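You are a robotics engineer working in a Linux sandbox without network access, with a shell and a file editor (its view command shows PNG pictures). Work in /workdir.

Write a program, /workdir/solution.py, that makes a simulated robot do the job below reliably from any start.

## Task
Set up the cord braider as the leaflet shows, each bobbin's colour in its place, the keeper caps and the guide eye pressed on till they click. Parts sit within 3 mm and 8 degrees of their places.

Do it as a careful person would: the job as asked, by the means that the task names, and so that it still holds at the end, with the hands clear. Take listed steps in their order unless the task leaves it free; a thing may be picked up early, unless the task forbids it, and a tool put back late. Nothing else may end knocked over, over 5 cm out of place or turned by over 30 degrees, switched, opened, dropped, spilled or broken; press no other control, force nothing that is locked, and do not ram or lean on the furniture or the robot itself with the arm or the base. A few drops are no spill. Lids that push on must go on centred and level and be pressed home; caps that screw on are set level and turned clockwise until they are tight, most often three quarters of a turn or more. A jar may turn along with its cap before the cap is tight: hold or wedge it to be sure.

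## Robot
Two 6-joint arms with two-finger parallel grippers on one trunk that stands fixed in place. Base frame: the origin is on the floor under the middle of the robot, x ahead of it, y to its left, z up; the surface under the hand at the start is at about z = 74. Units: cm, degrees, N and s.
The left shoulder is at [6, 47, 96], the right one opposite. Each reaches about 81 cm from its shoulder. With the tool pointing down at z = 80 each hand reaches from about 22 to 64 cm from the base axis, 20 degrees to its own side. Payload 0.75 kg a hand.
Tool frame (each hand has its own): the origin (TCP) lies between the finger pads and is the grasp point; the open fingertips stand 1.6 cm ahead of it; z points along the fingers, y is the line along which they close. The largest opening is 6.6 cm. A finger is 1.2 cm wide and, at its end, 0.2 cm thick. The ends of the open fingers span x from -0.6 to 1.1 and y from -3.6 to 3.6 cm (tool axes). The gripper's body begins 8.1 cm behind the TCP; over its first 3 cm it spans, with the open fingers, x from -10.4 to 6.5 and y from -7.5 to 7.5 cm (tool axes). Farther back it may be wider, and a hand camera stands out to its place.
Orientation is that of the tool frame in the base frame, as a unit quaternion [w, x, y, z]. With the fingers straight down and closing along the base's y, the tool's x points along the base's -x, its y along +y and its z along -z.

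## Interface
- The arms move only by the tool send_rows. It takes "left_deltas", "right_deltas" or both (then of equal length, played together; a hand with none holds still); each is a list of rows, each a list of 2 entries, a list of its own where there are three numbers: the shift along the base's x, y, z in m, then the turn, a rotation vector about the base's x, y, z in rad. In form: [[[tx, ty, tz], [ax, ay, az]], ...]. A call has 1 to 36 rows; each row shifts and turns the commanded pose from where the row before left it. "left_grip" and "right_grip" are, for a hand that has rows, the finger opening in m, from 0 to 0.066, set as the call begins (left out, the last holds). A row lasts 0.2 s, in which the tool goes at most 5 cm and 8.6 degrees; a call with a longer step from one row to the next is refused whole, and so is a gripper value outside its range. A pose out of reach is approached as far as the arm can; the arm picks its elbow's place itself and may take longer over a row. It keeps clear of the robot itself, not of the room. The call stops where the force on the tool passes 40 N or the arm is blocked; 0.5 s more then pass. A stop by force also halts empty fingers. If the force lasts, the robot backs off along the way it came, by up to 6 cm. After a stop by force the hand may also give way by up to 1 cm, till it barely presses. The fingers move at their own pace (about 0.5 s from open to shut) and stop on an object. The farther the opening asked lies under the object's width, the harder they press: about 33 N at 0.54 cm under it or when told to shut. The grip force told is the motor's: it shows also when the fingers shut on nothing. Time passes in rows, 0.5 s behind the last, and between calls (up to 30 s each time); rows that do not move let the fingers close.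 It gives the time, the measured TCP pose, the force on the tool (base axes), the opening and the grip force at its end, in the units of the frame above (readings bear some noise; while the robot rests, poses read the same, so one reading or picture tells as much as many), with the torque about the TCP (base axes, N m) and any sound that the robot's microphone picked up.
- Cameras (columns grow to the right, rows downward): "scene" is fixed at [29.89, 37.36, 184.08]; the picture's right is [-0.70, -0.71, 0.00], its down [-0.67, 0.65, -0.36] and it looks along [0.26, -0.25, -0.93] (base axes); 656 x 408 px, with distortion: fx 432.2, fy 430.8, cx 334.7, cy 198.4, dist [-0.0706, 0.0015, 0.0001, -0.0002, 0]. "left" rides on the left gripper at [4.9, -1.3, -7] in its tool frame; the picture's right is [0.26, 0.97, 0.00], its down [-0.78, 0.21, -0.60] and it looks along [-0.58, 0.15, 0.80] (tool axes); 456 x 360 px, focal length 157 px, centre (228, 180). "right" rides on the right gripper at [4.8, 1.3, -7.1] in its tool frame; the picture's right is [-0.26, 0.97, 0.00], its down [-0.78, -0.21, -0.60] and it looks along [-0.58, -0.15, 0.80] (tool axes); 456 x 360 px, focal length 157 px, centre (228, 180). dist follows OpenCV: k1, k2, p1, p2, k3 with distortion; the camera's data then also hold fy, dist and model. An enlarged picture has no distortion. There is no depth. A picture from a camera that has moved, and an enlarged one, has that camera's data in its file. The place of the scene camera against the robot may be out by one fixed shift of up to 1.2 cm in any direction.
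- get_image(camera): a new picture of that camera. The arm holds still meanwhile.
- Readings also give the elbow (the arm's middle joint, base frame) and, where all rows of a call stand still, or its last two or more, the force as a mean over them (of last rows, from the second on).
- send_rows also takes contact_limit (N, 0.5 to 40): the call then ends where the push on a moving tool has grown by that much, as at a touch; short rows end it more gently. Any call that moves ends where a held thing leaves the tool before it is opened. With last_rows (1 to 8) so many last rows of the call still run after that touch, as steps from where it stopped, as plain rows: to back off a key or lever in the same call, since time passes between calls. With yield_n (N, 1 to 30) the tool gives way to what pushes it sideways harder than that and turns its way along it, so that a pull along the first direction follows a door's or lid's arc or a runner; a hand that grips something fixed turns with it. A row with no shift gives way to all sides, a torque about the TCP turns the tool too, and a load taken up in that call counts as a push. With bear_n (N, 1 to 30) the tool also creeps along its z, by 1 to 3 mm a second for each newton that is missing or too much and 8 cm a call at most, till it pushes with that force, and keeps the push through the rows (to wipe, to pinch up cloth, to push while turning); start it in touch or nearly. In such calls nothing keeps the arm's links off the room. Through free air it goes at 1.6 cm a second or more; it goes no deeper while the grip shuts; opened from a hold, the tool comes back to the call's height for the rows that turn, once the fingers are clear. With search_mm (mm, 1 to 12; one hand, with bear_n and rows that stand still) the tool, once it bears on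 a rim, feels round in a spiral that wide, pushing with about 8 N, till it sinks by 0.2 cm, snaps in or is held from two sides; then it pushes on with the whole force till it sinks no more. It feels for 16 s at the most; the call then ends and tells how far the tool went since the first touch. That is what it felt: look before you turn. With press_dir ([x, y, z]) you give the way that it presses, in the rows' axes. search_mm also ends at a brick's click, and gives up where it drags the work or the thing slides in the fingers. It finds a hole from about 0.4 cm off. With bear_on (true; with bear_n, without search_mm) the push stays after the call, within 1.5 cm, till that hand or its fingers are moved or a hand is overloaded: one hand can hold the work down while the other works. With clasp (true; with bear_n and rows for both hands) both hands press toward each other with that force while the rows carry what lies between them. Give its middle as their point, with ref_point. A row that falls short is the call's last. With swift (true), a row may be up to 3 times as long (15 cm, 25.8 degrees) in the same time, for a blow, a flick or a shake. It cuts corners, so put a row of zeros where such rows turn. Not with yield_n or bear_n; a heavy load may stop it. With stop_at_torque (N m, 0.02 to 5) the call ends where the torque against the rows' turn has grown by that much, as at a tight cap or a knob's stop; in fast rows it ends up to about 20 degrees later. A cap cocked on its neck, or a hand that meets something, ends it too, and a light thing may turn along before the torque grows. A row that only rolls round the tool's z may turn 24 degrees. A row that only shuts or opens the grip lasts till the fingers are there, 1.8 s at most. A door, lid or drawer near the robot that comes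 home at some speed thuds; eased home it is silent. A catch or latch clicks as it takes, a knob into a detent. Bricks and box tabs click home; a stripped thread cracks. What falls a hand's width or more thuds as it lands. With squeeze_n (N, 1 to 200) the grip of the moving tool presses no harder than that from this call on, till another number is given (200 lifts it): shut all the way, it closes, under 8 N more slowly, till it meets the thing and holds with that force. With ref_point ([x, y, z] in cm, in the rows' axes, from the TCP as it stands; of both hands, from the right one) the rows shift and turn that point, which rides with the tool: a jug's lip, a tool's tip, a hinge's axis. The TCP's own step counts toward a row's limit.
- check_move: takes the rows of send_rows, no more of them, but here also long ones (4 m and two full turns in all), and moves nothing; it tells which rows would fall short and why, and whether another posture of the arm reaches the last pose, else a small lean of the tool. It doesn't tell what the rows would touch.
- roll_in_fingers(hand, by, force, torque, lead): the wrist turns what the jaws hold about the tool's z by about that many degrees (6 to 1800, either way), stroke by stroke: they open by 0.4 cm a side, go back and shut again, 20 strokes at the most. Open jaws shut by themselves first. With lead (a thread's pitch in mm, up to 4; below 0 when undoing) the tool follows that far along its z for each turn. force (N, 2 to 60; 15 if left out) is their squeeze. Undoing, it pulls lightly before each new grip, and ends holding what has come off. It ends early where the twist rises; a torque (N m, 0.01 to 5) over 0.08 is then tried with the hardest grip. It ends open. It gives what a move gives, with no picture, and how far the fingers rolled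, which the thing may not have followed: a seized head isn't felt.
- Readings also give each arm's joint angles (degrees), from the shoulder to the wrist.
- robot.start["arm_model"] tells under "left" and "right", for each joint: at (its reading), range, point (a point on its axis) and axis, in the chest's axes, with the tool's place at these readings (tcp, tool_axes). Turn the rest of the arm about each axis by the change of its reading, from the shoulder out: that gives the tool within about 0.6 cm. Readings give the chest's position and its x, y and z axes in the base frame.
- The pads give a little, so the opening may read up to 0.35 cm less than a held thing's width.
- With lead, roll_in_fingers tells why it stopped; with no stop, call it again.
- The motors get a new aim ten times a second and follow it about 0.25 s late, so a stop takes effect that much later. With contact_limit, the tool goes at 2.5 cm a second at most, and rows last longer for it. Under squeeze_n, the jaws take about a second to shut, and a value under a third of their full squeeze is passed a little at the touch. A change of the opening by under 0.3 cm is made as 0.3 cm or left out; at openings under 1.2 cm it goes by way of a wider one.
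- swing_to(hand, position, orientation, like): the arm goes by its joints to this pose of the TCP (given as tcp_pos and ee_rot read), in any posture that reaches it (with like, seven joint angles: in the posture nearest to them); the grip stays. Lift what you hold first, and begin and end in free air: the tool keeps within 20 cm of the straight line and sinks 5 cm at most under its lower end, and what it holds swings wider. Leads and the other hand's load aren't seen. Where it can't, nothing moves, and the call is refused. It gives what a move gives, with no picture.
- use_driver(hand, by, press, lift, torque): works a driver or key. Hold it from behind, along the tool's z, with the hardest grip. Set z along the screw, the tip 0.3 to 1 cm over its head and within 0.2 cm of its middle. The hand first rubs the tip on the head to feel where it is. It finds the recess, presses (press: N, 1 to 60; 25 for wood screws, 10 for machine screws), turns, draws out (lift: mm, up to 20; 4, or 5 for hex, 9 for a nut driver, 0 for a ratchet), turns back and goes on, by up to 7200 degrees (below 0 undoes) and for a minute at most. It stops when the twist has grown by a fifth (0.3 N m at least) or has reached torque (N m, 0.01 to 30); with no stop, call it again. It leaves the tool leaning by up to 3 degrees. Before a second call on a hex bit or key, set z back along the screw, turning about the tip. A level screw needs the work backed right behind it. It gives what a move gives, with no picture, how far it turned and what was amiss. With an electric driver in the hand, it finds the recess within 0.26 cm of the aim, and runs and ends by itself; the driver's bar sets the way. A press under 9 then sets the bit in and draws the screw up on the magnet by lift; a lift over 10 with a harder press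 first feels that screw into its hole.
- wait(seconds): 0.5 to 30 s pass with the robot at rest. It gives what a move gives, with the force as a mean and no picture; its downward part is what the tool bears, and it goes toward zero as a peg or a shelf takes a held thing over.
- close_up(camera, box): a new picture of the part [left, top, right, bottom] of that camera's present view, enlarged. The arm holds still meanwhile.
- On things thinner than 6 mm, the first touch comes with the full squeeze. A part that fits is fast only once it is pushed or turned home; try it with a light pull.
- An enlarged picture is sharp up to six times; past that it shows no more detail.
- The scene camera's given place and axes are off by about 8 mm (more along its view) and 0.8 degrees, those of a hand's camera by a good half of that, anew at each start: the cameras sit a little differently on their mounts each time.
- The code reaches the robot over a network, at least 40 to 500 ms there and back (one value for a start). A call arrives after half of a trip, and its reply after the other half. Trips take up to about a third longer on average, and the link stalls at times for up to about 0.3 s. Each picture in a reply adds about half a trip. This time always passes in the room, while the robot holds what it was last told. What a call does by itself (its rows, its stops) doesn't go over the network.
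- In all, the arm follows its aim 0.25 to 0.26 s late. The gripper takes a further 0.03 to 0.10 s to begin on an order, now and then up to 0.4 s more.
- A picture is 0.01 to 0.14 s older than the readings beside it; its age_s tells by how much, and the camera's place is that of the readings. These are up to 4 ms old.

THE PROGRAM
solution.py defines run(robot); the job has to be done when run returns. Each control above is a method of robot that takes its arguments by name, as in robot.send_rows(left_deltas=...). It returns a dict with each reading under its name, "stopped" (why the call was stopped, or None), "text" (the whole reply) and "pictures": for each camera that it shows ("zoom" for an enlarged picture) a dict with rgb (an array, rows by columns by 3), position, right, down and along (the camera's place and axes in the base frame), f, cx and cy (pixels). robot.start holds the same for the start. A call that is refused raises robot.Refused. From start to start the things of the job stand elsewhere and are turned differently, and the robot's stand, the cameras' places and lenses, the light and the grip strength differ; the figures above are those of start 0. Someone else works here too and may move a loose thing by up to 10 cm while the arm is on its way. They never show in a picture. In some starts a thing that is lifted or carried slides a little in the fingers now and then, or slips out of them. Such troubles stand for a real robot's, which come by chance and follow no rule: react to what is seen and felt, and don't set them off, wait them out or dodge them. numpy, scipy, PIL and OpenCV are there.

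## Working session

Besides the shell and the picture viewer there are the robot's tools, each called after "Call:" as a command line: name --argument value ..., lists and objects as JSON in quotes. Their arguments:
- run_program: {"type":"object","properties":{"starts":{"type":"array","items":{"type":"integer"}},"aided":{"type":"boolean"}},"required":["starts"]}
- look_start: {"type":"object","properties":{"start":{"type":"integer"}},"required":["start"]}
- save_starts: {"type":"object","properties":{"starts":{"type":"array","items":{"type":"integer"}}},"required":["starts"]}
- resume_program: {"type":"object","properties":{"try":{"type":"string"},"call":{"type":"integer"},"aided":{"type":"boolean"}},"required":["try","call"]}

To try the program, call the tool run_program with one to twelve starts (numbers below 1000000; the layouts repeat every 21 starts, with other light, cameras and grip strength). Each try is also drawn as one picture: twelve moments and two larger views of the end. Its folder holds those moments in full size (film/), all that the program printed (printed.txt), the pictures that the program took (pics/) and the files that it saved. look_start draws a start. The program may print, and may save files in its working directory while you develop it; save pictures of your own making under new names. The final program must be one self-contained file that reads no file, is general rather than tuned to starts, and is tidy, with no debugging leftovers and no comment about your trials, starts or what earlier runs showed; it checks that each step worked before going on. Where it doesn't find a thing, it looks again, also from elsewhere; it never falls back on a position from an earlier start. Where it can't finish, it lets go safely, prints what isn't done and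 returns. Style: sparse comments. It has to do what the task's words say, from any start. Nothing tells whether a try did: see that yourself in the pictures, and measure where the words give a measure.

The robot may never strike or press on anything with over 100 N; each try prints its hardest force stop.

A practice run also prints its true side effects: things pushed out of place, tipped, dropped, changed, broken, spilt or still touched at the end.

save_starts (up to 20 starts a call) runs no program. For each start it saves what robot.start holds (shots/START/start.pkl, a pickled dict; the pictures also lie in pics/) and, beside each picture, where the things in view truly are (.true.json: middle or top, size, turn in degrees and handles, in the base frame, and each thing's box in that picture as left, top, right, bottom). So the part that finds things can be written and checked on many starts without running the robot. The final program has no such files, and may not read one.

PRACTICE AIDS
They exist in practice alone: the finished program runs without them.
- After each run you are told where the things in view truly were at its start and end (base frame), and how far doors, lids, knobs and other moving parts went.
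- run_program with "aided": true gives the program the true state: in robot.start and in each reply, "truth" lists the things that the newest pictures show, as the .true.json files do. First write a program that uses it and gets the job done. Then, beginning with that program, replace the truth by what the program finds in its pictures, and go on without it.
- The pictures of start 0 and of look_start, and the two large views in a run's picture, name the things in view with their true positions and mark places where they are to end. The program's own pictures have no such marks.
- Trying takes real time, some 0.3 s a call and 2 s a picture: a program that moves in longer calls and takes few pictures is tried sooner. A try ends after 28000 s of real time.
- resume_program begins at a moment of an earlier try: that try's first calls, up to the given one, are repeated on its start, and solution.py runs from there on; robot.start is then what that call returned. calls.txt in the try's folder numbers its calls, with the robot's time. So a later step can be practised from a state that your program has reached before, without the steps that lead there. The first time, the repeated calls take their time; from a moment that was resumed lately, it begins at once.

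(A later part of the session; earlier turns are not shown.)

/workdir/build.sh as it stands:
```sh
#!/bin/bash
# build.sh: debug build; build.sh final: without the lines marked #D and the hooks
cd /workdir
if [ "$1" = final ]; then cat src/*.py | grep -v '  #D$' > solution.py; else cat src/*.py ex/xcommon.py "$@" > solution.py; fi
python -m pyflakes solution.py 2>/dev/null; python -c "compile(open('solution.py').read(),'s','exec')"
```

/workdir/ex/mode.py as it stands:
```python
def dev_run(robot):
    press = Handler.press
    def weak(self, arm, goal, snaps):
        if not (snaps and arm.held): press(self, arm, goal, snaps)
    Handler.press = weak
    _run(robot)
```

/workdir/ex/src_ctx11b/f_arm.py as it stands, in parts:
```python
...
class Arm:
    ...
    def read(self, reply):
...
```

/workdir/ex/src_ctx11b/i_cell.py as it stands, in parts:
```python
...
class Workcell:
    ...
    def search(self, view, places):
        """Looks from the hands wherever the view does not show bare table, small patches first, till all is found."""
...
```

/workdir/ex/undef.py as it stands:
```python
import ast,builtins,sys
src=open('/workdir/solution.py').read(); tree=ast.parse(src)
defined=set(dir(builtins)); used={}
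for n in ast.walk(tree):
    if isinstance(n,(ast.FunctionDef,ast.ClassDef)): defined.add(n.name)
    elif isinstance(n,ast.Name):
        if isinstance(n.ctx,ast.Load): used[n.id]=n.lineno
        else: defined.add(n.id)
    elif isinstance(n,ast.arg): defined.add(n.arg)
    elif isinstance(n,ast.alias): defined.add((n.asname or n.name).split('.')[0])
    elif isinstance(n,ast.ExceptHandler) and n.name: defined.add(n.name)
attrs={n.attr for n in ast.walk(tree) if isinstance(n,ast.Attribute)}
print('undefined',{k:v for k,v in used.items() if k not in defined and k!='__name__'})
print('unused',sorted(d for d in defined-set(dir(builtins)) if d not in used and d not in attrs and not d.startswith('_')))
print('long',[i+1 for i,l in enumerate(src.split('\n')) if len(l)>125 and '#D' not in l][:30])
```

Call:
run_program --starts '[280,273,270,269]'

```text
start 280: the program ran to its end; ended at 1699 s after 703 calls; force stops 0; side effects: none; picture: runs/047_start280/film.png
truly, at the start (base frame, cm): bobbin carrier middle [29.5, 21.4, 78.7], turned 146.0 degrees; red cord bobbin middle [65.7, 2.7, 76.6], turned 10.0 degrees; bobbin carrier middle [33.1, 38.3, 78.7], turned 170.0 degrees; gold cord bobbin middle [32.3, 5.3, 76.6], turned 80.0 degrees; bobbin carrier middle [50.3, 27.0, 78.7], turned 151.0 degrees; red cord bobbin middle [65.8, -31.4, 76.6], turned 126.0 degrees; bobbin carrier middle [63.2, 23.8, 78.7], turned -141.0 degrees; blue cord bobbin middle [48.4, -35.2, 76.6], turned 7.0 degrees; guide arch middle [58.2, 41.8, 81.4], turned -91.0 degrees; hand crank middle [54.8, -22.5, 78.5], turned -87.0 degrees; keeper cap middle [61.5, -9.3, 74.7], turned 106.0 degrees; keeper cap middle [45.8, -22.5, 74.7], turned 1.0 degrees;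 keeper cap middle [36.7, -20.1, 74.7], turned 71.0 degrees; keeper cap middle [32.9, -5.0, 74.7], turned 17.0 degrees; ceramic guide eye middle [62.1, 8.8, 74.9], turned -9.0 degrees; crank holder middle [54.7, -21.4, 75.8], turned -87.0 degrees
truly, at the end (base frame, cm): bobbin carrier middle [44.5, 7.6, 81.8], turned 148.0 degrees; red cord bobbin middle [44.4, 16.3, 82.8], turned -59.0 degrees; bobbin carrier middle [44.5, 16.4, 81.8], turned -131.0 degrees; gold cord bobbin middle [44.5, 7.6, 82.8], turned 60.0 degrees; bobbin carrier middle [53.3, 16.4, 81.8], turned 171.0 degrees; red cord bobbin middle [53.3, 7.6, 82.8], turned 75.0 degrees; bobbin carrier middle [53.3, 7.6, 81.8], turned 179.0 degrees; blue cord bobbin middle [53.3, 16.4, 82.8], turned 67.0 degrees; guide arch middle [48.9, 12.0, 85.5], turned -90.0 degrees; hand crank middle [46.5, -4.4, 80.4], turned 180.0 degrees; keeper cap middle [44.5, 7.6, 86.2], turned 118.0 degrees; keeper cap middle [44.5, 16.4, 86.2], turned 52.0 degrees; keeper cap middle [53.3, 7.6, 86.2], turned 105.0 degrees; keeper cap middle [53.3, 16.4, 86.2], turned 48.0 degrees; ceramic guide eye middle [48.9, 12.0, 92.4], turned -79.0 degrees; carrier holder middle [45.2, 39.0, 75.1], turned -90.0 degrees
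The braider is set up.

start 273: the program ran to its end; ended at 1824 s after 897 calls; force stops 0; side effects: none; picture: runs/047_start273/film.png
truly, at the start (base frame, cm): bobbin carrier middle [35.1, 13.9, 78.7], turned -79.0 degrees; red cord bobbin middle [49.1, -26.9, 76.6], turned 27.0 degrees; bobbin carrier middle [36.2, 28.6, 75.2], turned 150.0 degrees; gold cord bobbin middle [53.5, -36.1, 76.6], turned 138.0 degrees; bobbin carrier middle [63.7, 27.2, 78.7], turned 129.0 degrees; red cord bobbin middle [35.4, -31.9, 76.6], turned 72.0 degrees; bobbin carrier middle [56.3, 30.8, 78.7], turned -125.0 degrees; blue cord bobbin middle [54.9, -8.4, 76.6], turned -37.0 degrees; guide arch middle [65.6, 48.3, 81.4], turned -105.0 degrees; hand crank middle [65.7, -17.1, 78.5], turned -92.0 degrees; keeper cap middle [38.9, -17.5, 74.7], turned -159.0 degrees; keeper cap middle [59.0, -26.9, 74.7], turned 148.0 degrees; keeper cap middle [45.0, -16.9, 74.7], turned -137.0 degrees; keeper cap middle [34.6, -15.3, 74.7], turned -28.0 degrees; ceramic guide eye middle [52.4, -17.6, 74.9], turned 32.0 degrees; carrier holder middle [38.6, 42.1, 75.1], turned -78.0 degrees
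truly, at the end (base frame, cm): bobbin carrier middle [49.5, 12.6, 81.8], turned -89.0 degrees; red cord bobbin middle [58.3, 12.6, 82.8], turned 57.0 degrees; bobbin carrier middle [58.3, 12.6, 81.8], turned -3.0 degrees; gold cord bobbin middle [49.4, 12.5, 82.8], turned 157.0 degrees; bobbin carrier middle [49.5, 21.4, 81.8], turned 129.0 degrees; red cord bobbin middle [49.6, 21.3, 82.8], turned 71.0 degrees; bobbin carrier middle [58.3, 21.4, 81.8], turned -78.0 degrees; blue cord bobbin middle [58.3, 21.4, 82.8], turned 15.0 degrees; guide arch middle [53.9, 17.0, 85.5], turned 90.0 degrees; hand crank middle [51.5, 0.6, 80.4], turned 180.0 degrees; keeper cap middle [58.3, 21.4, 86.2], turned -112.0 degrees; keeper cap middle [49.5, 12.6, 86.2], turned -99.0 degrees; keeper cap middle [49.5, 21.4, 86.2], turned -56.0 degrees; keeper cap middle [58.3, 12.6, 86.2], turned 33.0 degrees; ceramic guide eye middle [54.0, 17.0, 92.4], turned 61.0 degrees; carrier holder middle [38.6, 42.1, 75.1], turned -78.0 degrees
Setback: the keeper cap is not where it was.
The braider is set up.

start 270: the program ran to its end; ended at 1308 s after 601 calls; force stops 0; side effects: none; picture: runs/047_start270/film.png
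truly, at the start (base frame, cm): bobbin carrier middle [31.5, 28.5, 78.7], turned -145.0 degrees; red cord bobbin middle [44.2, -44.3, 76.6], turned -86.0 degrees; bobbin carrier middle [30.2, 13.0, 78.7], turned -148.0 degrees; gold cord bobbin middle [32.9, -30.7, 76.6], turned 151.0 degrees; bobbin carrier middle [41.6, 36.1, 78.7], turned 70.0 degrees; red cord bobbin middle [38.3, -60.8, 76.6], turned 169.0 degrees; bobbin carrier middle [33.6, 5.2, 78.7], turned -102.0 degrees; blue cord bobbin middle [33.6, -14.3, 76.6], turned 152.0 degrees; guide arch middle [61.7, 20.5, 81.4], turned -116.0 degrees; hand crank middle [55.4, -44.2, 78.5], turned -117.0 degrees; keeper cap middle [59.6, -21.2, 74.7], turned 159.0 degrees; keeper cap middle [61.2, -30.3, 74.7], turned -164.0 degrees; keeper cap middle [44.1, -38.0, 74.7], turned 159.0 degrees; keeper cap middle [72.0, -34.3, 74.7], turned 118.0 degrees; ceramic guide eye middle [59.8, -45.0, 74.9], turned -7.0 degrees; carrier holder middle [45.2, 19.0, 75.1], turned -90.0 degrees
truly, at the end (base frame, cm): bobbin carrier middle [44.5, -3.6, 81.8], turned -108.0 degrees; red cord bobbin middle [53.3, -12.4, 82.8], turned -77.0 degrees; bobbin carrier middle [53.3, -12.4, 81.8], turned -150.0 degrees; gold cord bobbin middle [44.4, -12.4, 82.8], turned 131.0 degrees; bobbin carrier middle [53.3, -3.6, 81.8], turned 120.0 degrees; red cord bobbin middle [44.5, -3.6, 82.8], turned -112.0 degrees; bobbin carrier middle [44.5, -12.4, 81.8], turned -153.0 degrees; blue cord bobbin middle [53.3, -3.6, 82.8], turned -179.0 degrees; guide arch middle [48.9, -8.0, 85.5], turned -90.0 degrees; hand crank middle [46.5, -24.4, 80.4], turned -180.0 degrees; keeper cap middle [53.3, -12.4, 86.2], turned -163.0 degrees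; keeper cap middle [44.5, -3.6, 86.2], turned -100.0 degrees; keeper cap middle [44.5, -12.4, 86.2], turned 178.0 degrees; keeper cap middle [53.3, -3.6, 86.2], turned 139.0 degrees; ceramic guide eye middle [48.9, -8.0, 92.4], turned 51.0 degrees
The braider is set up.

start 269: the program ran to its end; ended at 1420 s after 686 calls; force stops 0; side effects: none; picture: runs/047_start269/film.png
truly, at the start (base frame, cm): bobbin carrier middle [48.5, 19.8, 78.7], turned 140.0 degrees; red cord bobbin middle [36.8, -36.4, 76.6], turned 59.0 degrees; bobbin carrier middle [34.3, 23.6, 78.7], turned 77.0 degrees; gold cord bobbin middle [59.6, -37.1, 76.6], turned 156.0 degrees; bobbin carrier middle [54.1, 23.3, 78.7], turned -91.0 degrees; red cord bobbin middle [70.4, -23.9, 76.6], turned -22.0 degrees; bobbin carrier middle [69.8, 35.4, 78.7], turned -42.0 degrees; blue cord bobbin middle [51.8, -50.0, 76.6], turned 121.0 degrees; guide arch middle [61.5, 34.5, 81.4], turned -89.0 degrees; hand crank middle [62.7, -26.3, 78.5], turned -90.0 degrees; keeper cap middle [52.7, -29.7, 74.7], turned 152.0 degrees; keeper cap middle [34.2, -8.7, 74.7], turned 130.0 degrees; keeper cap middle [52.1, -16.4, 74.7], turned 39.0 degrees; keeper cap middle [56.5, -18.5, 74.7], turned 40.0 degrees; ceramic guide eye middle [54.2, -34.3, 74.9], turned -85.0 degrees
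truly, at the end (base frame, cm): bobbin carrier middle [49.5, 2.6, 81.8], turned -169.0 degrees; red cord bobbin middle [49.6, 11.4, 82.8], turned 159.0 degrees; bobbin carrier middle [49.5, 11.4, 81.8], turned 166.0 degrees; gold cord bobbin middle [49.5, 2.7, 82.8], turned 167.0 degrees; red cord bobbin middle [58.3, 2.6, 82.8], turned -42.0 degrees; blue cord bobbin middle [58.2, 11.4, 82.8], turned -119.0 degrees; guide arch middle [53.9, 7.0, 85.5], turned -90.0 degrees; hand crank middle [51.5, -9.4, 80.4], turned -180.0 degrees; keeper cap middle [49.5, 11.4, 86.2], turned -60.0 degrees; keeper cap middle [58.3, 11.4, 86.2], turned 140.0 degrees; keeper cap middle [58.3, 2.6, 86.2], turned -39.0 degrees; keeper cap middle [49.5, 2.6, 86.2], turned 91.0 degrees; ceramic guide eye middle [53.9, 7.0, 92.4], turned -33.0 degrees
The braider is set up.
```

```bash
cd /workdir; rm ex/mode.py; python - <<'E'
import glob,re
for f in sorted(glob.glob('/workdir/runs/047*/notes.txt')):
    L=open(f).read().split('\n'); print(f.split('/')[-2], 'snaps',sum('heard: snap' in l for l in L),'pops',sum('pop' in l for l in L))
    for i,l in enumerate(L):
        if l.startswith(('left ','right ')): head=l.split('[')[0]+re.search(r'lean \d+',l).group(0)
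        if l.startswith('   on top'):
            j=i+1; seq=[]
            while L[j].startswith(('   press','  TEXT')): seq.append(L[j]); j+=1
            P=[s for s in seq if s.startswith('   press')]
            side=max(max(abs(float(x)) for x in re.search(r'\[(.*?)\]',p).group(1).split()[:2]) for p in P)
            print('  ',head,'| top',re.search(r'\[(.*?)\]',l).group(1),'| last',P[-1][3:32],'Fz',re.search(r'F \[(.*?)\]',P[-1]).group(1).split()[2],'side %.2f'%side,'snap' if any('snap' in s for s in seq+L[i-1:i]+L[j:j+1]) else 'NO')
E
grep -n 'upright\| sight' runs/047_start273/notes.txt | tail -12 | cut -c1-150
```

```text
047_start269 snaps 5 pops 0
   left keeper cap lean 4 | top  0.15 -0.1   0.56 | last press 9 [ 0.02 -0.04  0.39] r Fz 13.19 side 0.14 snap
   right keeper cap lean 44 | top 0.24 0.02 0.64 | last press 9 [0.11 0.11 0.46] rot  Fz 14.42 side 0.14 snap
   right keeper cap lean 28 | top 0.2  0.01 0.67 | last press 18 [ 0.22 -0.    0.35]  Fz 17. side 0.22 snap
   left keeper cap lean 20 | top  0.24 -0.18  1.04 | last press 27 [ 0.12 -0.09  0.36]  Fz 27.84 side 0.12 snap
   left guide eye lean 24 | top  0.28 -0.23  0.66 | last press 15 [0.04 0.08 0.06] rot Fz 14.8 side 0.36 snap
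047_start270 snaps 5 pops 0
   right keeper cap lean 28 | top 0.19 0.21 0.59 | last press 21 [0.14 0.09 0.35] rot Fz 24.33 side 0.16 snap
   right keeper cap lean 8 | top 0.25 0.08 0.65 | last press 21 [0.19 0.04 0.29] rot Fz 22.26 side 0.19 snap
   right keeper cap lean 8 | top 0.21 0.19 0.5  | last press 15 [0.1  0.01 0.32] rot Fz 19.7 side 0.19 snap
   right keeper cap lean 0 | top 0.25 0.16 0.77 | last press 18 [0.18 0.08 0.37] rot Fz 20.88 side 0.27 snap
   right guide eye lean 12 | top 0.13 0.06 0.23 | last press 12 [ 0.08  0.06 -0.01]  Fz 14.77 side 0.12 snap
047_start273 snaps 5 pops 0
   left keeper cap lean 0 | top  0.   -0.1   0.56 | last press 12 [-0.02 -0.11  0.38]  Fz 15.29 side 0.11 snap
   left keeper cap lean 8 | top  0.29 -0.15  0.58 | last press 27 [ 0.09 -0.    0.27]  Fz 28.62 side 0.20 snap
   left keeper cap lean 0 | top  0.23 -0.09  0.7  | last press 24 [0.1  0.02 0.36] rot Fz 23.2 side 0.16 snap
   left keeper cap lean 32 | top  0.12 -0.07  0.57 | last press 15 [ 0.1  -0.    0.33]  Fz 19.97 side 0.10 snap
   left guide eye lean 8 | top  0.08 -0.02  0.13 | last press 15 [ 0.04  0.02 -0.02]  Fz 13.51 side 0.13 snap
047_start280 snaps 5 pops 0
   left keeper cap lean 0 | top  0.21 -0.11  0.57 | last press 15 [ 0.1  -0.08  0.34]  Fz 17.25 side 0.10 snap
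   left keeper cap lean 12 | top  0.27 -0.22  0.53 | last press 24 [ 0.14 -0.12  0.24]  Fz 27.9 side 0.16 snap
   right keeper cap lean 28 | top 0.04 0.15 0.57 | last press 12 [0.02 0.17 0.32] rot Fz 18.57 side 0.17 snap
   left keeper cap lean 4 | top  0.22 -0.16  0.58 | last press 21 [ 0.07 -0.07  0.25]  Fz 23.11 side 0.20 snap
   left guide eye lean 10 | top  0.28 -0.22  0.72 | last press 15 [ 0.17 -0.02 -0.05]  Fz 16.41 side 0.17 snap
616: sight #140 0.87 137 own 1.00 [-0.01 -0.04 -0.08 -0.    0.   -0.01]
626:   upright [-0.04  0.01  0.15] rot 0.1 aim [ 0.2   0.15 -0.44] F [-6.35  3.56 -0.51] gap 2.24
628: sight #142 0.72 284 own 0.99 [-0.07  0.07  0.22  0.36  0.17  0.07]
629: sight #143 0.73 284 own 0.99 [-0.07  0.07  0.22  0.46  0.14  0.05]
641: sight #144 0.84 368 own 0.82 [ 0.05  0.1  -0.14 -0.66 -0.03  0.06]
643: sight #145 0.80 402 own 0.77 [-0.   -0.    0.11 -0.01 -0.27 -0.19]
646: sight #146 0.76 366 own 0.77 [ 0.    0.02  0.02  0.01  0.1  -0.06]
660: sight #149 0.74 403 own 0.92 [ 0.07  0.24 -0.05  0.91 -0.72  0.01]
662: sight #150 0.91 211 own 0.97 [ 0.09 -0.2  -0.17 -0.32  0.29  0.38]
665: sight #151 0.67 180 own 0.34 [-0.19 -0.06  0.05  0.28 -0.59  0.2 ]
667: sight #152 0.61 204 own 0.34 [ 0.07  0.03 -0.04  1.48 -1.56  0.72]
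688: sight #157 0.66 190 own 0.54 [-0.48  0.04 -0.29  1.38  2.96  0.31]
```

```bash
cd /workdir; ls ex/mode.py ex/resume.txt 2>&1; ./build.sh final; python ex/undef.py; grep -n 'note(\|pickle\|open(\|#D' solution.py; cp solution.py ex/final_048.py; diff ex/final_041.py solution.py
```

```text
ls: cannot access 'ex/mode.py': No such file or directory
ls: cannot access 'ex/resume.txt': No such file or directory
undefined {}
unused ['run']
long []
1006a1007,1014
> def levelled(kind, T):
>     """The pose T, without its slight tilt if it is that of a turned part that stands."""
>     if not kind.turned or T[2, 2] < 0.99:
>         return T
>     middle = apply(T, kind.spots).mean(0)
>     return pose(middle, swing(T[:3, 2], EZ)) @ pose(-middle) @ T
> 
> 
1020c1028
<         found.append((evidence(near, thing, fit, things) * (0.7 if leaning else 1), fit.T))
---
>         found.append((evidence(near, thing, fit, things) * (0.7 if leaning else 1), levelled(kind, fit.T)))
1553,1558c1561,1569
<         for doubt, height, within in ((2.2, 2.5, 0.5), (0.6, 0.8, 0.3), (0.4, 0, 0.14)):
<             if height > 2 and (gone := self.forget_moved()):
<                 self.attempt = None
<                 raise Trouble("the %s has been moved" % gone[0].kind.name)
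<             seen = self.refind(arm, thing, seen, doubt)
<             arm.go(raised(seen @ grasp, height), min(within, margin / 2), wiggle=height > 2 or margin > 0.6)
---
>         if gone := self.forget_moved():
>             self.attempt = None
>             raise Trouble("the %s has been moved" % gone[0].kind.name)
>         try:
>             for doubt, height, within in ((2.2, 2.5, 0.5), (0.6, 0.8, 0.3), (0.4, 0, 0.14)):
>                 seen = self.refind(arm, thing, seen, doubt)
>                 arm.go(raised(seen @ grasp, height), min(within, margin / 2), wiggle=height > 2 or margin > 0.6)
>         finally:
>             thing.T = seen
1561d1571
<         thing.T = seen
1672a1683,1695
>     def press_top(self, arm, place):
>         """Presses on the part with the fingertips, which needs no firm grip; whether it has clicked."""
>         R, top = arm.tool()[:3, :3], apply(place.T, place.kind.points[:, 2].max() * EZ)
>         goal = pose(top - R @ [PAD[0], 0, FINGER_TIP[0, 2]] + 0.45 * abs(R[2, 0]) * EZ, R)
>         arm.grip(1.2 if place.kind is EYE else 0)
>         arm.go(raised(goal, 1), 0.15)
>         arm.follow(raised(goal, -0.2))
>         self.press(arm, goal, True)
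>         arm.follow(raised(goal, 0.5))
>         arm.settle(arm.line(raised(goal, 2.5)))
>         arm.grip(arm.opening)
>         return self.link.clicked
> 
1692c1715
<             return not snaps
---
>             return not snaps or self.press_top(arm, place)
```

Call:
run_program --starts '[283,284,286,287,288,289,290,291,292,293,306]'

```text
start 283: the program ran to its end; ended at 1518 s after 607 calls; force stops 0; side effects: none; picture: runs/048_start283/film.png
truly, at the start (base frame, cm): bobbin carrier middle [34.8, 28.1, 75.2], turned 4.0 degrees; red cord bobbin middle [36.4, -37.2, 76.6], turned -102.0 degrees; bobbin carrier middle [62.3, 30.9, 78.7], turned 90.0 degrees; gold cord bobbin middle [64.1, -20.9, 76.6], turned -133.0 degrees; bobbin carrier middle [29.5, -4.6, 78.7], turned 156.0 degrees; red cord bobbin middle [32.7, -23.9, 76.6], turned 149.0 degrees; bobbin carrier middle [47.3, 8.3, 78.7], turned 131.0 degrees; blue cord bobbin middle [62.8, -55.2, 76.6], turned 57.0 degrees; guide arch middle [60.4, 13.0, 81.4], turned -75.0 degrees; hand crank middle [63.5, -42.0, 78.5], turned -71.0 degrees; keeper cap middle [36.8, -49.6, 74.7], turned -65.0 degrees; keeper cap middle [32.0, -50.0, 74.7], turned 146.0 degrees; keeper cap middle [48.6, -39.4, 74.7], turned 58.0 degrees; keeper cap middle [50.7, -34.6, 74.7], turned -82.0 degrees; ceramic guide eye middle [48.3, -29.8, 75.2], turned 178.0 degrees; carrier holder middle [35.9, 15.3, 75.1], turned -89.0 degrees
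truly, at the end (base frame, cm): bobbin carrier middle [44.5, -12.4, 81.8], turned -121.0 degrees; red cord bobbin middle [53.2, -12.5, 82.8], turned -128.0 degrees; bobbin carrier middle [53.3, -3.6, 81.8], turned 82.0 degrees; gold cord bobbin middle [44.5, -12.3, 82.8], turned -92.0 degrees; red cord bobbin middle [44.4, -3.7, 82.8], turned 149.0 degrees; bobbin carrier middle [44.5, -3.6, 81.8], turned 118.0 degrees; blue cord bobbin middle [53.3, -3.5, 82.8], turned 96.0 degrees; guide arch middle [49.0, -8.0, 85.5], turned -90.0 degrees; hand crank middle [46.5, -24.4, 80.4], turned -180.0 degrees; keeper cap middle [44.5, -3.6, 86.2], turned -74.0 degrees; keeper cap middle [44.5, -12.4, 86.2], turned -113.0 degrees; keeper cap middle [53.3, -12.4, 86.2], turned 36.0 degrees; keeper cap middle [53.3, -3.6, 86.2], turned -28.0 degrees; ceramic guide eye middle [49.1, -8.0, 92.4], turned 38.0 degrees
Setback: the crank slipped out of the fingers.
The braider is set up.

start 284: the program ran to its end; ended at 1310 s after 588 calls; force stops 0; side effects: none; picture: runs/048_start284/film.png
truly, at the start (base frame, cm): bobbin carrier middle [29.4, 11.5, 78.7], turned -66.0 degrees; red cord bobbin middle [23.9, -34.2, 76.6], turned -72.0 degrees; bobbin carrier middle [60.5, 5.5, 78.7], turned -121.0 degrees; gold cord bobbin middle [64.4, -11.2, 76.6], turned 154.0 degrees; bobbin carrier middle [61.4, 11.5, 78.7], turned -96.0 degrees; red cord bobbin middle [33.7, -37.4, 76.6], turned 92.0 degrees; bobbin carrier middle [61.0, 17.2, 78.7], turned -15.0 degrees; blue cord bobbin middle [44.0, -48.4, 76.6], turned -141.0 degrees; guide arch middle [60.9, 33.1, 81.4], turned -97.0 degrees; hand crank middle [54.9, -28.5, 78.5], turned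 -91.0 degrees; keeper cap middle [67.0, -25.4, 74.7], turned 161.0 degrees; keeper cap middle [35.1, -31.1, 74.7], turned -58.0 degrees; keeper cap middle [55.5, -38.8, 74.7], turned 157.0 degrees; keeper cap middle [27.0, -12.3, 74.7], turned -115.0 degrees; ceramic guide eye middle [36.7, -23.0, 74.9], turned -162.0 degrees; crank holder middle [54.9, -27.5, 75.8], turned -91.0 degrees
truly, at the end (base frame, cm): bobbin carrier middle [44.5, 6.4, 81.8], turned -86.0 degrees; red cord bobbin middle [44.5, 6.5, 82.8], turned 177.0 degrees; bobbin carrier middle [53.3, -2.4, 81.8], turned -151.0 degrees; gold cord bobbin middle [44.5, -2.4, 82.8], turned 172.0 degrees; bobbin carrier middle [53.3, 6.4, 81.8], turned -95.0 degrees; red cord bobbin middle [53.3, -2.4, 82.8], turned -160.0 degrees; bobbin carrier middle [44.5, -2.4, 81.8], turned -103.0 degrees; blue cord bobbin middle [53.3, 6.4, 82.8], turned -31.0 degrees; guide arch middle [48.9, 2.0, 85.5], turned -90.0 degrees; hand crank middle [46.5, -14.4, 80.4], turned -180.0 degrees; keeper cap middle [44.5, 6.4, 86.2], turned -150.0 degrees; keeper cap middle [44.5, -2.4, 86.2], turned 1.0 degrees; keeper cap middle [53.3, -2.4, 86.2], turned 153.0 degrees; keeper cap middle [53.3, 6.4, 86.2], turned -65.0 degrees; ceramic guide eye middle [48.9, 2.0, 92.4], turned 90.0 degrees
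The braider is set up.

start 286: the program ran to its end; ended at 1278 s after 560 calls; force stops 0; side effects: none; picture: runs/048_start286/film.png
truly, at the start (base frame, cm): bobbin carrier middle [29.3, 6.3, 78.7], turned 4.0 degrees; red cord bobbin middle [66.3, -36.1, 76.6], turned 178.0 degrees; bobbin carrier middle [65.6, 12.4, 78.7], turned -119.0 degrees; gold cord bobbin middle [50.5, -29.6, 76.6], turned -66.0 degrees; bobbin carrier middle [27.6, 17.6, 78.7], turned 95.0 degrees; red cord bobbin middle [30.1, -38.3, 76.6], turned 148.0 degrees; bobbin carrier middle [55.2, 38.3, 78.7], turned -18.0 degrees; blue cord bobbin middle [48.8, -44.4, 76.6], turned 113.0 degrees; guide arch middle [63.6, 32.9, 81.4], turned -78.0 degrees; hand crank middle [57.7, -31.3, 78.5], turned -90.0 degrees; keeper cap middle [31.1, -13.2, 74.7], turned -101.0 degrees; keeper cap middle [33.8, -22.5, 74.7], turned -57.0 degrees; keeper cap middle [29.9, -26.9, 74.7], turned 83.0 degrees; keeper cap middle [29.2, -31.3, 74.7], turned 12.0 degrees; ceramic guide eye middle [34.9, -29.5, 74.9], turned -31.0 degrees; carrier holder middle [45.2, 29.0, 75.1], turned -90.0 degrees
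truly, at the end (base frame, cm): bobbin carrier middle [44.5, -2.4, 81.8], turned -55.0 degrees; red cord bobbin middle [44.6, 6.4, 82.8], turned -141.0 degrees; bobbin carrier middle [53.3, -2.4, 81.8], turned -168.0 degrees; gold cord bobbin middle [44.5, -2.5, 82.8], turned -16.0 degrees; bobbin carrier middle [44.5, 6.4, 81.8], turned 131.0 degrees; red cord bobbin middle [53.3, -2.4, 82.8], turned -124.0 degrees; bobbin carrier middle [53.3, 6.4, 81.8], turned -80.0 degrees; blue cord bobbin middle [53.2, 6.4, 82.8], turned 60.0 degrees; guide arch middle [48.9, 2.0, 85.5], turned -90.0 degrees; hand crank middle [46.5, -14.4, 80.4], turned -180.0 degrees; keeper cap middle [53.3, 6.4, 86.2], turned -46.0 degrees; keeper cap middle [53.3, -2.4, 86.2], turned -7.0 degrees; keeper cap middle [44.5, -2.4, 86.2], turned 154.0 degrees; keeper cap middle [44.5, 6.4, 86.2], turned 116.0 degrees; ceramic guide eye middle [48.9, 2.0, 92.4], turned 57.0 degrees
Setback: the red bobbin is not where it was.
The braider is set up.

start 287: the program ran to its end; ended at 1418 s after 628 calls; force stops 0; side effects: none; picture: runs/048_start287/film.png
truly, at the start (base frame, cm): bobbin carrier middle [34.2, 30.0, 78.7], turned -134.0 degrees; red cord bobbin middle [64.5, -4.8, 76.6], turned 94.0 degrees; bobbin carrier middle [65.3, 8.6, 78.7], turned -23.0 degrees; gold cord bobbin middle [69.1, -32.9, 76.6], turned 152.0 degrees; bobbin carrier middle [35.6, 12.6, 78.7], turned 122.0 degrees; red cord bobbin middle [38.8, -27.7, 76.6], turned -35.0 degrees; bobbin carrier middle [28.5, 42.4, 78.7], turned -45.0 degrees; blue cord bobbin middle [46.5, -48.1, 76.6], turned 7.0 degrees; guide arch middle [58.9, 29.5, 81.4], turned -73.0 degrees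; hand crank middle [54.7, -28.3, 78.5], turned -78.0 degrees; keeper cap middle [50.1, -43.2, 74.7], turned 177.0 degrees; keeper cap middle [47.2, -54.3, 74.7], turned -32.0 degrees; keeper cap middle [36.8, -17.0, 74.7], turned 46.0 degrees; keeper cap middle [64.2, -16.0, 74.7], turned 54.0 degrees; ceramic guide eye middle [43.5, -13.2, 75.9], turned -7.0 degrees; crank holder middle [54.5, -27.2, 75.8], turned -78.0 degrees
truly, at the end (base frame, cm): red cord bobbin middle [44.6, 6.5, 82.8], turned 54.0 degrees; gold cord bobbin middle [44.6, -2.4, 82.8], turned 173.0 degrees; bobbin carrier middle [44.5, -2.5, 81.8], turned 137.0 degrees; red cord bobbin middle [53.3, -2.4, 82.8], turned -74.0 degrees; bobbin carrier middle [44.5, 6.4, 81.8], turned -113.0 degrees; blue cord bobbin middle [53.4, 6.4, 82.8], turned 47.0 degrees; guide arch middle [48.9, 2.0, 85.5], turned -90.0 degrees; hand crank middle [46.5, -14.4, 80.4], turned -180.0 degrees; keeper cap middle [44.5, 6.4, 86.2], turned -173.0 degrees; keeper cap middle [44.5, -2.5, 86.2], turned 19.0 degrees; keeper cap middle [53.3, -2.4, 86.2], turned -3.0 degrees; keeper cap middle [53.3, 6.4, 86.2], turned -165.0 degrees; ceramic guide eye middle [48.9, 2.0, 92.4], turned 26.0 degrees
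Setback: the blue bobbin is not where it was.
The braider is set up.

start 288: the program ran to its end; ended at 1604 s after 686 calls; force stops 0; side effects: none; picture: runs/048_start288/film.png
truly, at the start (base frame, cm): bobbin carrier middle [62.9, 14.7, 78.7], turned 149.0 degrees; red cord bobbin middle [62.7, -9.8, 76.6], turned 74.0 degrees; bobbin carrier middle [71.6, 39.8, 78.7], turned -168.0 degrees; gold cord bobbin middle [32.8, -41.6, 76.6], turned -91.0 degrees; bobbin carrier middle [33.5, 26.9, 78.7], turned -55.0 degrees; red cord bobbin middle [37.0, 0.9, 76.6], turned 83.0 degrees; bobbin carrier middle [40.8, 47.1, 78.7], turned -95.0 degrees; blue cord bobbin middle [50.4, -20.0, 76.6], turned 155.0 degrees; guide arch middle [58.9, 36.9, 81.4], turned -87.0 degrees; hand crank middle [63.0, -23.9, 78.5], turned -89.0 degrees; keeper cap middle [51.2, -28.7, 74.7], turned -111.0 degrees; keeper cap middle [45.2, -31.9, 74.7], turned 60.0 degrees; keeper cap middle [39.7, -24.2, 74.7], turned 78.0 degrees; keeper cap middle [46.2, -44.2, 74.7], turned -117.0 degrees; ceramic guide eye middle [42.3, -17.3, 74.9], turned -159.0 degrees; carrier holder middle [45.2, 34.0, 75.1], turned -90.0 degrees
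truly, at the end (base frame, cm): bobbin carrier middle [53.3, 11.4, 81.8], turned 120.0 degrees; red cord bobbin middle [53.3, 2.6, 82.8], turned 64.0 degrees; bobbin carrier middle [53.3, 2.6, 81.8], turned 132.0 degrees; gold cord bobbin middle [44.4, 2.7, 82.8], turned -131.0 degrees; bobbin carrier middle [44.5, 11.4, 81.8], turned -6.0 degrees; red cord bobbin middle [44.5, 11.5, 82.8], turned 24.0 degrees; bobbin carrier middle [44.5, 2.6, 81.8], turned -124.0 degrees; blue cord bobbin middle [53.3, 11.4, 82.8], turned -115.0 degrees; guide arch middle [48.9, 7.0, 85.5], turned -90.0 degrees; hand crank middle [46.5, -9.4, 80.4], turned -180.0 degrees; keeper cap middle [53.3, 2.6, 86.2], turned -131.0 degrees; keeper cap middle [53.3, 11.4, 86.2], turned 131.0 degrees; keeper cap middle [44.5, 11.4, 86.2], turned 119.0 degrees; keeper cap middle [44.5, 2.6, 86.2], turned -20.0 degrees; ceramic guide eye middle [48.9, 7.0, 92.4], turned -97.0 degrees
Setback: the gold bobbin is not where it was.
The braider is set up.

start 289: the program ran to its end; ended at 1326 s after 589 calls; force stops 0; side effects: none; picture: runs/048_start289/film.png
truly, at the start (base frame, cm): bobbin carrier middle [34.9, 30.3, 78.7], turned -66.0 degrees; red cord bobbin middle [37.7, -20.6, 76.6], turned 129.0 degrees; bobbin carrier middle [39.1, 19.3, 78.7], turned 172.0 degrees; gold cord bobbin middle [33.1, -5.1, 76.6], turned -79.0 degrees; bobbin carrier middle [57.2, 14.4, 78.7], turned -1.0 degrees; red cord bobbin middle [63.3, -8.7, 76.6], turned -72.0 degrees; bobbin carrier middle [58.5, 4.0, 78.7], turned 48.0 degrees; blue cord bobbin middle [34.6, -27.2, 76.6], turned -102.0 degrees; guide arch middle [60.7, 30.2, 81.4], turned -97.0 degrees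; hand crank middle [59.1, -35.8, 78.5], turned -77.0 degrees; keeper cap middle [46.5, -36.7, 74.7], turned 110.0 degrees; keeper cap middle [63.6, -17.2, 74.7], turned -140.0 degrees; keeper cap middle [40.5, -36.0, 74.7], turned -53.0 degrees; keeper cap middle [58.8, -23.3, 74.7], turned 178.0 degrees; ceramic guide eye middle [32.7, -12.1, 74.9], turned 86.0 degrees; carrier holder middle [45.2, 29.0, 75.1], turned -90.0 degrees
truly, at the end (base frame, cm): bobbin carrier middle [44.5, 6.4, 81.8], turned -159.0 degrees; red cord bobbin middle [53.3, -2.3, 82.8], turned 85.0 degrees; bobbin carrier middle [53.3, 6.4, 81.8], turned -144.0 degrees; gold cord bobbin middle [44.5, -2.4, 82.8], turned -100.0 degrees; bobbin carrier middle [44.5, -2.4, 81.8], turned -77.0 degrees; red cord bobbin middle [44.6, 6.5, 82.8], turned -44.0 degrees; bobbin carrier middle [53.2, -2.4, 81.8], turned -13.0 degrees; blue cord bobbin middle [53.4, 6.5, 82.8], turned -155.0 degrees; guide arch middle [48.9, 2.0, 85.5], turned -90.0 degrees; hand crank middle [46.5, -14.4, 80.4], turned 180.0 degrees; keeper cap middle [44.5, 6.4, 86.2], turned -171.0 degrees; keeper cap middle [53.3, 6.4, 86.2], turned -90.0 degrees; keeper cap middle [44.5, -2.4, 86.2], turned -54.0 degrees; keeper cap middle [53.2, -2.4, 86.2], turned 167.0 degrees; ceramic guide eye middle [48.9, 2.0, 92.4], turned 104.0 degrees
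Setback: the carrier slipped out of the fingers.
The braider is set up.

start 290: the program ran to its end; ended at 1452 s after 626 calls; force stops 0; side effects: none; picture: runs/048_start290/film.png
truly, at the start (base frame, cm): bobbin carrier middle [48.5, 19.8, 78.7], turned 139.0 degrees; red cord bobbin middle [36.8, -36.4, 76.6], turned 59.0 degrees; bobbin carrier middle [34.3, 23.6, 78.7], turned 77.0 degrees; gold cord bobbin middle [59.6, -37.1, 76.6], turned 156.0 degrees; bobbin carrier middle [54.2, 23.2, 78.7], turned -91.0 degrees; red cord bobbin middle [70.4, -23.9, 76.6], turned -22.0 degrees; bobbin carrier middle [69.8, 35.3, 78.7], turned -42.0 degrees; blue cord bobbin middle [51.8, -50.0, 76.6], turned 121.0 degrees; guide arch middle [61.5, 34.4, 81.4], turned -89.0 degrees; hand crank middle [62.7, -26.3, 78.5], turned -90.0 degrees; keeper cap middle [52.7, -29.7, 74.7], turned 152.0 degrees; keeper cap middle [34.2, -8.7, 74.7], turned 130.0 degrees; keeper cap middle [52.1, -16.5, 74.7], turned 39.0 degrees; keeper cap middle [56.5, -18.5, 74.7], turned 40.0 degrees; ceramic guide eye middle [54.2, -34.3, 74.9], turned -85.0 degrees; carrier holder middle [50.2, 34.0, 75.1], turned -90.0 degrees
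truly, at the end (base frame, cm): bobbin carrier middle [49.5, 2.6, 81.8], turned -176.0 degrees; red cord bobbin middle [49.5, 11.5, 82.8], turned 116.0 degrees; bobbin carrier middle [49.5, 11.4, 81.8], turned 135.0 degrees; gold cord bobbin middle [49.5, 2.6, 82.8], turned 163.0 degrees; bobbin carrier middle [58.4, 2.6, 81.8], turned -102.0 degrees; red cord bobbin middle [58.4, 2.6, 82.8], turned -43.0 degrees; blue cord bobbin middle [58.3, 11.4, 82.8], turned -166.0 degrees; guide arch middle [53.9, 7.0, 85.5], turned -90.0 degrees; hand crank middle [51.5, -9.4, 80.4], turned 180.0 degrees; keeper cap middle [49.5, 11.4, 86.2], turned -145.0 degrees; keeper cap middle [58.3, 11.4, 86.2], turned 179.0 degrees; keeper cap middle [58.4, 2.6, 86.2], turned -41.0 degrees; keeper cap middle [49.5, 2.6, 86.2], turned 75.0 degrees; ceramic guide eye middle [53.9, 7.0, 92.4], turned 2.0 degrees
Setback: the red bobbin is not where it was.
The braider is set up.

start 291: the program ran to its end; ended at 1117 s after 508 calls; force stops 0; side effects: none; picture: runs/048_start291/film.png
truly, at the start (base frame, cm): bobbin carrier middle [31.5, 28.5, 78.7], turned -145.0 degrees; red cord bobbin middle [44.2, -44.3, 76.6], turned -86.0 degrees; bobbin carrier middle [30.2, 13.0, 78.7], turned -148.0 degrees; gold cord bobbin middle [32.9, -30.7, 76.6], turned 151.0 degrees; bobbin carrier middle [41.6, 36.1, 78.7], turned 70.0 degrees; red cord bobbin middle [38.3, -60.8, 76.6], turned 169.0 degrees; bobbin carrier middle [33.6, 5.2, 78.7], turned -102.0 degrees; blue cord bobbin middle [33.6, -14.3, 76.6], turned 152.0 degrees; guide arch middle [61.7, 20.5, 81.4], turned -116.0 degrees; hand crank middle [55.4, -44.2, 78.5], turned -117.0 degrees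; keeper cap middle [59.6, -21.2, 74.7], turned 159.0 degrees; keeper cap middle [61.2, -30.3, 74.7], turned -164.0 degrees; keeper cap middle [44.1, -38.0, 74.7], turned 159.0 degrees; keeper cap middle [72.0, -34.3, 74.7], turned 118.0 degrees; ceramic guide eye middle [59.8, -45.0, 74.9], turned -7.0 degrees; carrier holder middle [45.2, 19.0, 75.1], turned -90.0 degrees
truly, at the end (base frame, cm): bobbin carrier middle [44.5, -3.6, 81.8], turned -107.0 degrees; red cord bobbin middle [53.3, -12.4, 82.8], turned -26.0 degrees; bobbin carrier middle [53.3, -12.4, 81.8], turned -167.0 degrees; gold cord bobbin middle [44.5, -12.4, 82.8], turned -140.0 degrees; bobbin carrier middle [53.3, -3.6, 81.8], turned 121.0 degrees; red cord bobbin middle [44.5, -3.6, 82.8], turned -101.0 degrees; bobbin carrier middle [44.5, -12.4, 81.8], turned -152.0 degrees; blue cord bobbin middle [53.3, -3.6, 82.8], turned -177.0 degrees; guide arch middle [48.9, -8.0, 85.5], turned -90.0 degrees; hand crank middle [46.5, -24.4, 80.4], turned -180.0 degrees; keeper cap middle [53.3, -12.4, 86.2], turned -163.0 degrees; keeper cap middle [44.5, -3.6, 86.2], turned 174.0 degrees; keeper cap middle [44.5, -12.4, 86.2], turned 138.0 degrees; keeper cap middle [53.3, -3.6, 86.2], turned 139.0 degrees; ceramic guide eye middle [48.9, -8.0, 92.4], turned 63.0 degrees
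The braider is set up.

start 292: the program ran to its end; ended at 1481 s after 646 calls; force stops 0; side effects: none; picture: runs/048_start292/film.png
truly, at the start (base frame, cm): bobbin carrier middle [57.6, 17.2, 78.7], turned 172.0 degrees; red cord bobbin middle [43.0, -40.2, 76.6], turned 43.0 degrees; bobbin carrier middle [45.9, 19.5, 78.7], turned 24.0 degrees; gold cord bobbin middle [33.6, -6.7, 76.6], turned -156.0 degrees; bobbin carrier middle [64.4, 26.2, 78.7], turned -158.0 degrees; red cord bobbin middle [47.4, -28.2, 76.6], turned 155.0 degrees; bobbin carrier middle [27.6, 4.8, 78.7], turned 178.0 degrees; blue cord bobbin middle [65.8, -18.9, 76.6], turned -54.0 degrees; guide arch middle [56.2, 34.1, 81.4], turned -92.0 degrees; hand crank middle [63.5, -35.1, 78.5], turned -57.0 degrees; keeper cap middle [46.2, -53.0, 74.7], turned -68.0 degrees; keeper cap middle [34.4, -32.8, 74.7], turned -5.0 degrees; keeper cap middle [67.6, -31.1, 74.7], turned 64.0 degrees; keeper cap middle [27.3, -36.8, 74.7], turned 107.0 degrees; ceramic guide eye middle [65.5, -29.6, 74.9], turned 71.0 degrees; carrier holder middle [45.2, 29.0, 75.1], turned -90.0 degrees
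truly, at the end (base frame, cm): bobbin carrier middle [53.3, 6.4, 81.8], turned 94.0 degrees; red cord bobbin middle [53.2, -2.5, 82.8], turned 117.0 degrees; bobbin carrier middle [44.5, -2.4, 81.8], turned 13.0 degrees; gold cord bobbin middle [44.4, -2.4, 82.8], turned -167.0 degrees; bobbin carrier middle [44.5, 6.4, 81.8], turned -113.0 degrees; red cord bobbin middle [44.5, 6.4, 82.8], turned -135.0 degrees; bobbin carrier middle [53.3, -2.4, 81.8], turned 116.0 degrees; blue cord bobbin middle [53.3, 6.4, 82.8], turned 7.0 degrees; guide arch middle [48.9, 2.0, 85.5], turned -90.0 degrees; hand crank middle [46.5, -14.4, 80.4], turned -180.0 degrees; keeper cap middle [44.5, 6.4, 86.2], turned 30.0 degrees; keeper cap middle [53.3, 6.4, 86.2], turned 68.0 degrees; keeper cap middle [44.5, -2.4, 86.2], turned -179.0 degrees; keeper cap middle [53.3, -2.4, 86.2], turned -59.0 degrees; ceramic guide eye middle [48.9, 2.0, 92.4], turned 55.0 degrees
The braider is set up.

start 293: the program ran to its end; ended at 1434 s after 602 calls; force stops 0; side effects: none; picture: runs/048_start293/film.png
truly, at the start (base frame, cm): bobbin carrier middle [73.2, 42.1, 78.7], turned -56.0 degrees; red cord bobbin middle [34.2, -25.0, 76.6], turned -76.0 degrees; bobbin carrier middle [63.0, 10.7, 78.7], turned -16.0 degrees; gold cord bobbin middle [41.2, -38.3, 76.6], turned 82.0 degrees; bobbin carrier middle [39.0, 13.5, 78.7], turned -105.0 degrees; red cord bobbin middle [51.0, -36.6, 76.6], turned -154.0 degrees; bobbin carrier middle [32.3, 36.0, 78.7], turned -6.0 degrees; blue cord bobbin middle [33.9, -3.4, 76.6], turned 36.0 degrees; guide arch middle [55.6, 33.0, 81.4], turned -89.0 degrees; hand crank middle [61.0, -28.9, 78.5], turned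 -91.0 degrees; keeper cap middle [50.3, -50.6, 74.7], turned 164.0 degrees; keeper cap middle [46.4, -19.6, 74.7], turned -106.0 degrees; keeper cap middle [52.7, -22.4, 74.7], turned 117.0 degrees; keeper cap middle [61.0, -15.6, 74.7], turned 19.0 degrees; ceramic guide eye middle [56.8, -14.9, 74.9], turned -91.0 degrees; carrier holder middle [45.2, 34.0, 75.1], turned -90.0 degrees
truly, at the end (base frame, cm): bobbin carrier middle [53.3, 2.6, 81.8], turned -64.0 degrees; red cord bobbin middle [44.6, 11.4, 82.8], turned -147.0 degrees; bobbin carrier middle [53.3, 11.4, 81.8], turned -6.0 degrees; gold cord bobbin middle [44.5, 2.6, 82.8], turned 71.0 degrees; bobbin carrier middle [44.5, 2.6, 81.8], turned -155.0 degrees; red cord bobbin middle [53.4, 2.6, 82.8], turned 155.0 degrees; bobbin carrier middle [44.5, 11.4, 81.8], turned -17.0 degrees; blue cord bobbin middle [53.3, 11.3, 82.8], turned 46.0 degrees; guide arch middle [48.9, 7.0, 85.5], turned -90.0 degrees; hand crank middle [46.5, -9.4, 80.4], turned -180.0 degrees; keeper cap middle [44.5, 2.6, 86.2], turned -176.0 degrees; keeper cap middle [53.3, 11.4, 86.2], turned -16.0 degrees; keeper cap middle [53.3, 2.6, 86.2], turned 96.0 degrees; keeper cap middle [44.5, 11.4, 86.2], turned 18.0 degrees; ceramic guide eye middle [48.9, 7.0, 92.4], turned -73.0 degrees
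The braider is set up.

start 306: the program ran to its end; ended at 1447 s after 631 calls; force stops 0; side effects: none; picture: runs/048_start306/film.png
truly, at the start (base frame, cm): bobbin carrier middle [30.5, 26.2, 78.7], turned -84.0 degrees; red cord bobbin middle [38.9, -3.4, 76.6], turned 21.0 degrees; bobbin carrier middle [47.7, 34.6, 78.7], turned 103.0 degrees; gold cord bobbin middle [60.4, 14.8, 76.6], turned -62.0 degrees; bobbin carrier middle [55.8, 53.5, 77.4], turned 161.0 degrees; red cord bobbin middle [34.1, 3.6, 76.6], turned 124.0 degrees; bobbin carrier middle [33.6, 36.9, 78.7], turned -52.0 degrees; blue cord bobbin middle [62.2, 5.1, 76.6], turned 177.0 degrees; guide arch middle [62.0, 44.2, 81.4], turned -76.0 degrees; hand crank middle [58.1, -12.3, 78.5], turned -105.0 degrees; keeper cap middle [53.2, -26.1, 74.7], turned -48.0 degrees; keeper cap middle [49.0, -2.5, 74.7], turned -62.0 degrees; keeper cap middle [41.9, -17.7, 74.7], turned -44.0 degrees; keeper cap middle [22.6, -6.0, 74.7], turned 7.0 degrees; ceramic guide eye middle [44.7, -16.8, 74.9], turned -127.0 degrees; crank holder middle [58.3, -11.3, 75.8], turned -105.0 degrees
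truly, at the end (base frame, cm): bobbin carrier middle [53.3, 17.6, 81.8], turned -27.0 degrees; red cord bobbin middle [44.5, 26.4, 82.8], turned -10.0 degrees; bobbin carrier middle [53.3, 26.4, 81.8], turned 124.0 degrees; gold cord bobbin middle [44.5, 17.6, 82.8], turned -83.0 degrees; bobbin carrier middle [44.5, 17.6, 81.8], turned -151.0 degrees; red cord bobbin middle [53.3, 17.6, 82.8], turned -147.0 degrees; bobbin carrier middle [44.5, 26.4, 81.8], turned -3.0 degrees; blue cord bobbin middle [53.4, 26.4, 82.8], turned 138.0 degrees; guide arch middle [48.9, 22.0, 85.5], turned -90.0 degrees; hand crank middle [46.5, 5.6, 80.4], turned -180.0 degrees; keeper cap middle [44.5, 17.6, 86.2], turned 31.0 degrees; keeper cap middle [53.3, 17.6, 86.2], turned -68.0 degrees; keeper cap middle [44.5, 26.4, 86.2], turned 96.0 degrees; keeper cap middle [53.3, 26.4, 86.2], turned -163.0 degrees; ceramic guide eye middle [48.9, 22.0, 92.4], turned -128.0 degrees; carrier holder middle [45.6, 51.4, 75.1], turned -87.0 degrees
The braider is set up.
```

```bash
cd /workdir; ls; cmp solution.py ex/final_048.py && echo same; wc solution.py; ls runs | tail -15
```

```text
build.sh
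ex
m.png
mont.py
pics
runs
shots
solution.py
src
src_old
start0
same
  2025  13025 101262 solution.py
047_start269
047_start270
047_start273
047_start280
048_start283
048_start284
048_start286
048_start287
048_start288
048_start289
048_start290
048_start291
048_start292
048_start293
048_start306
```

```bash
cd /workdir; cat mont.py; ls runs/048_start283 runs/048_start283/film; ls runs/048_start283/pics | tail -5
```

```text
import sys, cv2, numpy as np
# usage: mont.py out cols scale files...
out, cols, sc = sys.argv[1], int(sys.argv[2]), float(sys.argv[3])
ims = [cv2.imread(f) for f in sys.argv[4:]]
ims = [cv2.resize(i, None, fx=sc, fy=sc, interpolation=cv2.INTER_CUBIC if sc > 1 else cv2.INTER_AREA) for i in ims]
h = max(i.shape[0] for i in ims); w = max(i.shape[1] for i in ims)
rows = (len(ims) + cols - 1) // cols
M = np.zeros((rows * h, cols * w, 3), np.uint8)
for k, i in enumerate(ims):
    i = i.copy()
    cv2.putText(i, sys.argv[4 + k].split('/')[-1][:-4], (3, 12), 0, 0.42, (0, 255, 255), 1)
    M[k // cols * h:k // cols * h + i.shape[0], k % cols * w:k % cols * w + i.shape[1]] = i
cv2.imwrite(out, M)
runs/048_start283:
calls.txt
film
film.png
pics
printed.txt
solution.py

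runs/048_start283/film:
00_0s.png
01_71s.png
02_128s.png
03_265s.png
04_407s.png
05_591s.png
06_728s.png
07_914s.png
08_1056s.png
09_1203s.png
10_1293s.png
11_1518s.png
648_zoom.png
649_zoom.json
649_zoom.png
651_zoom.json
651_zoom.png
```

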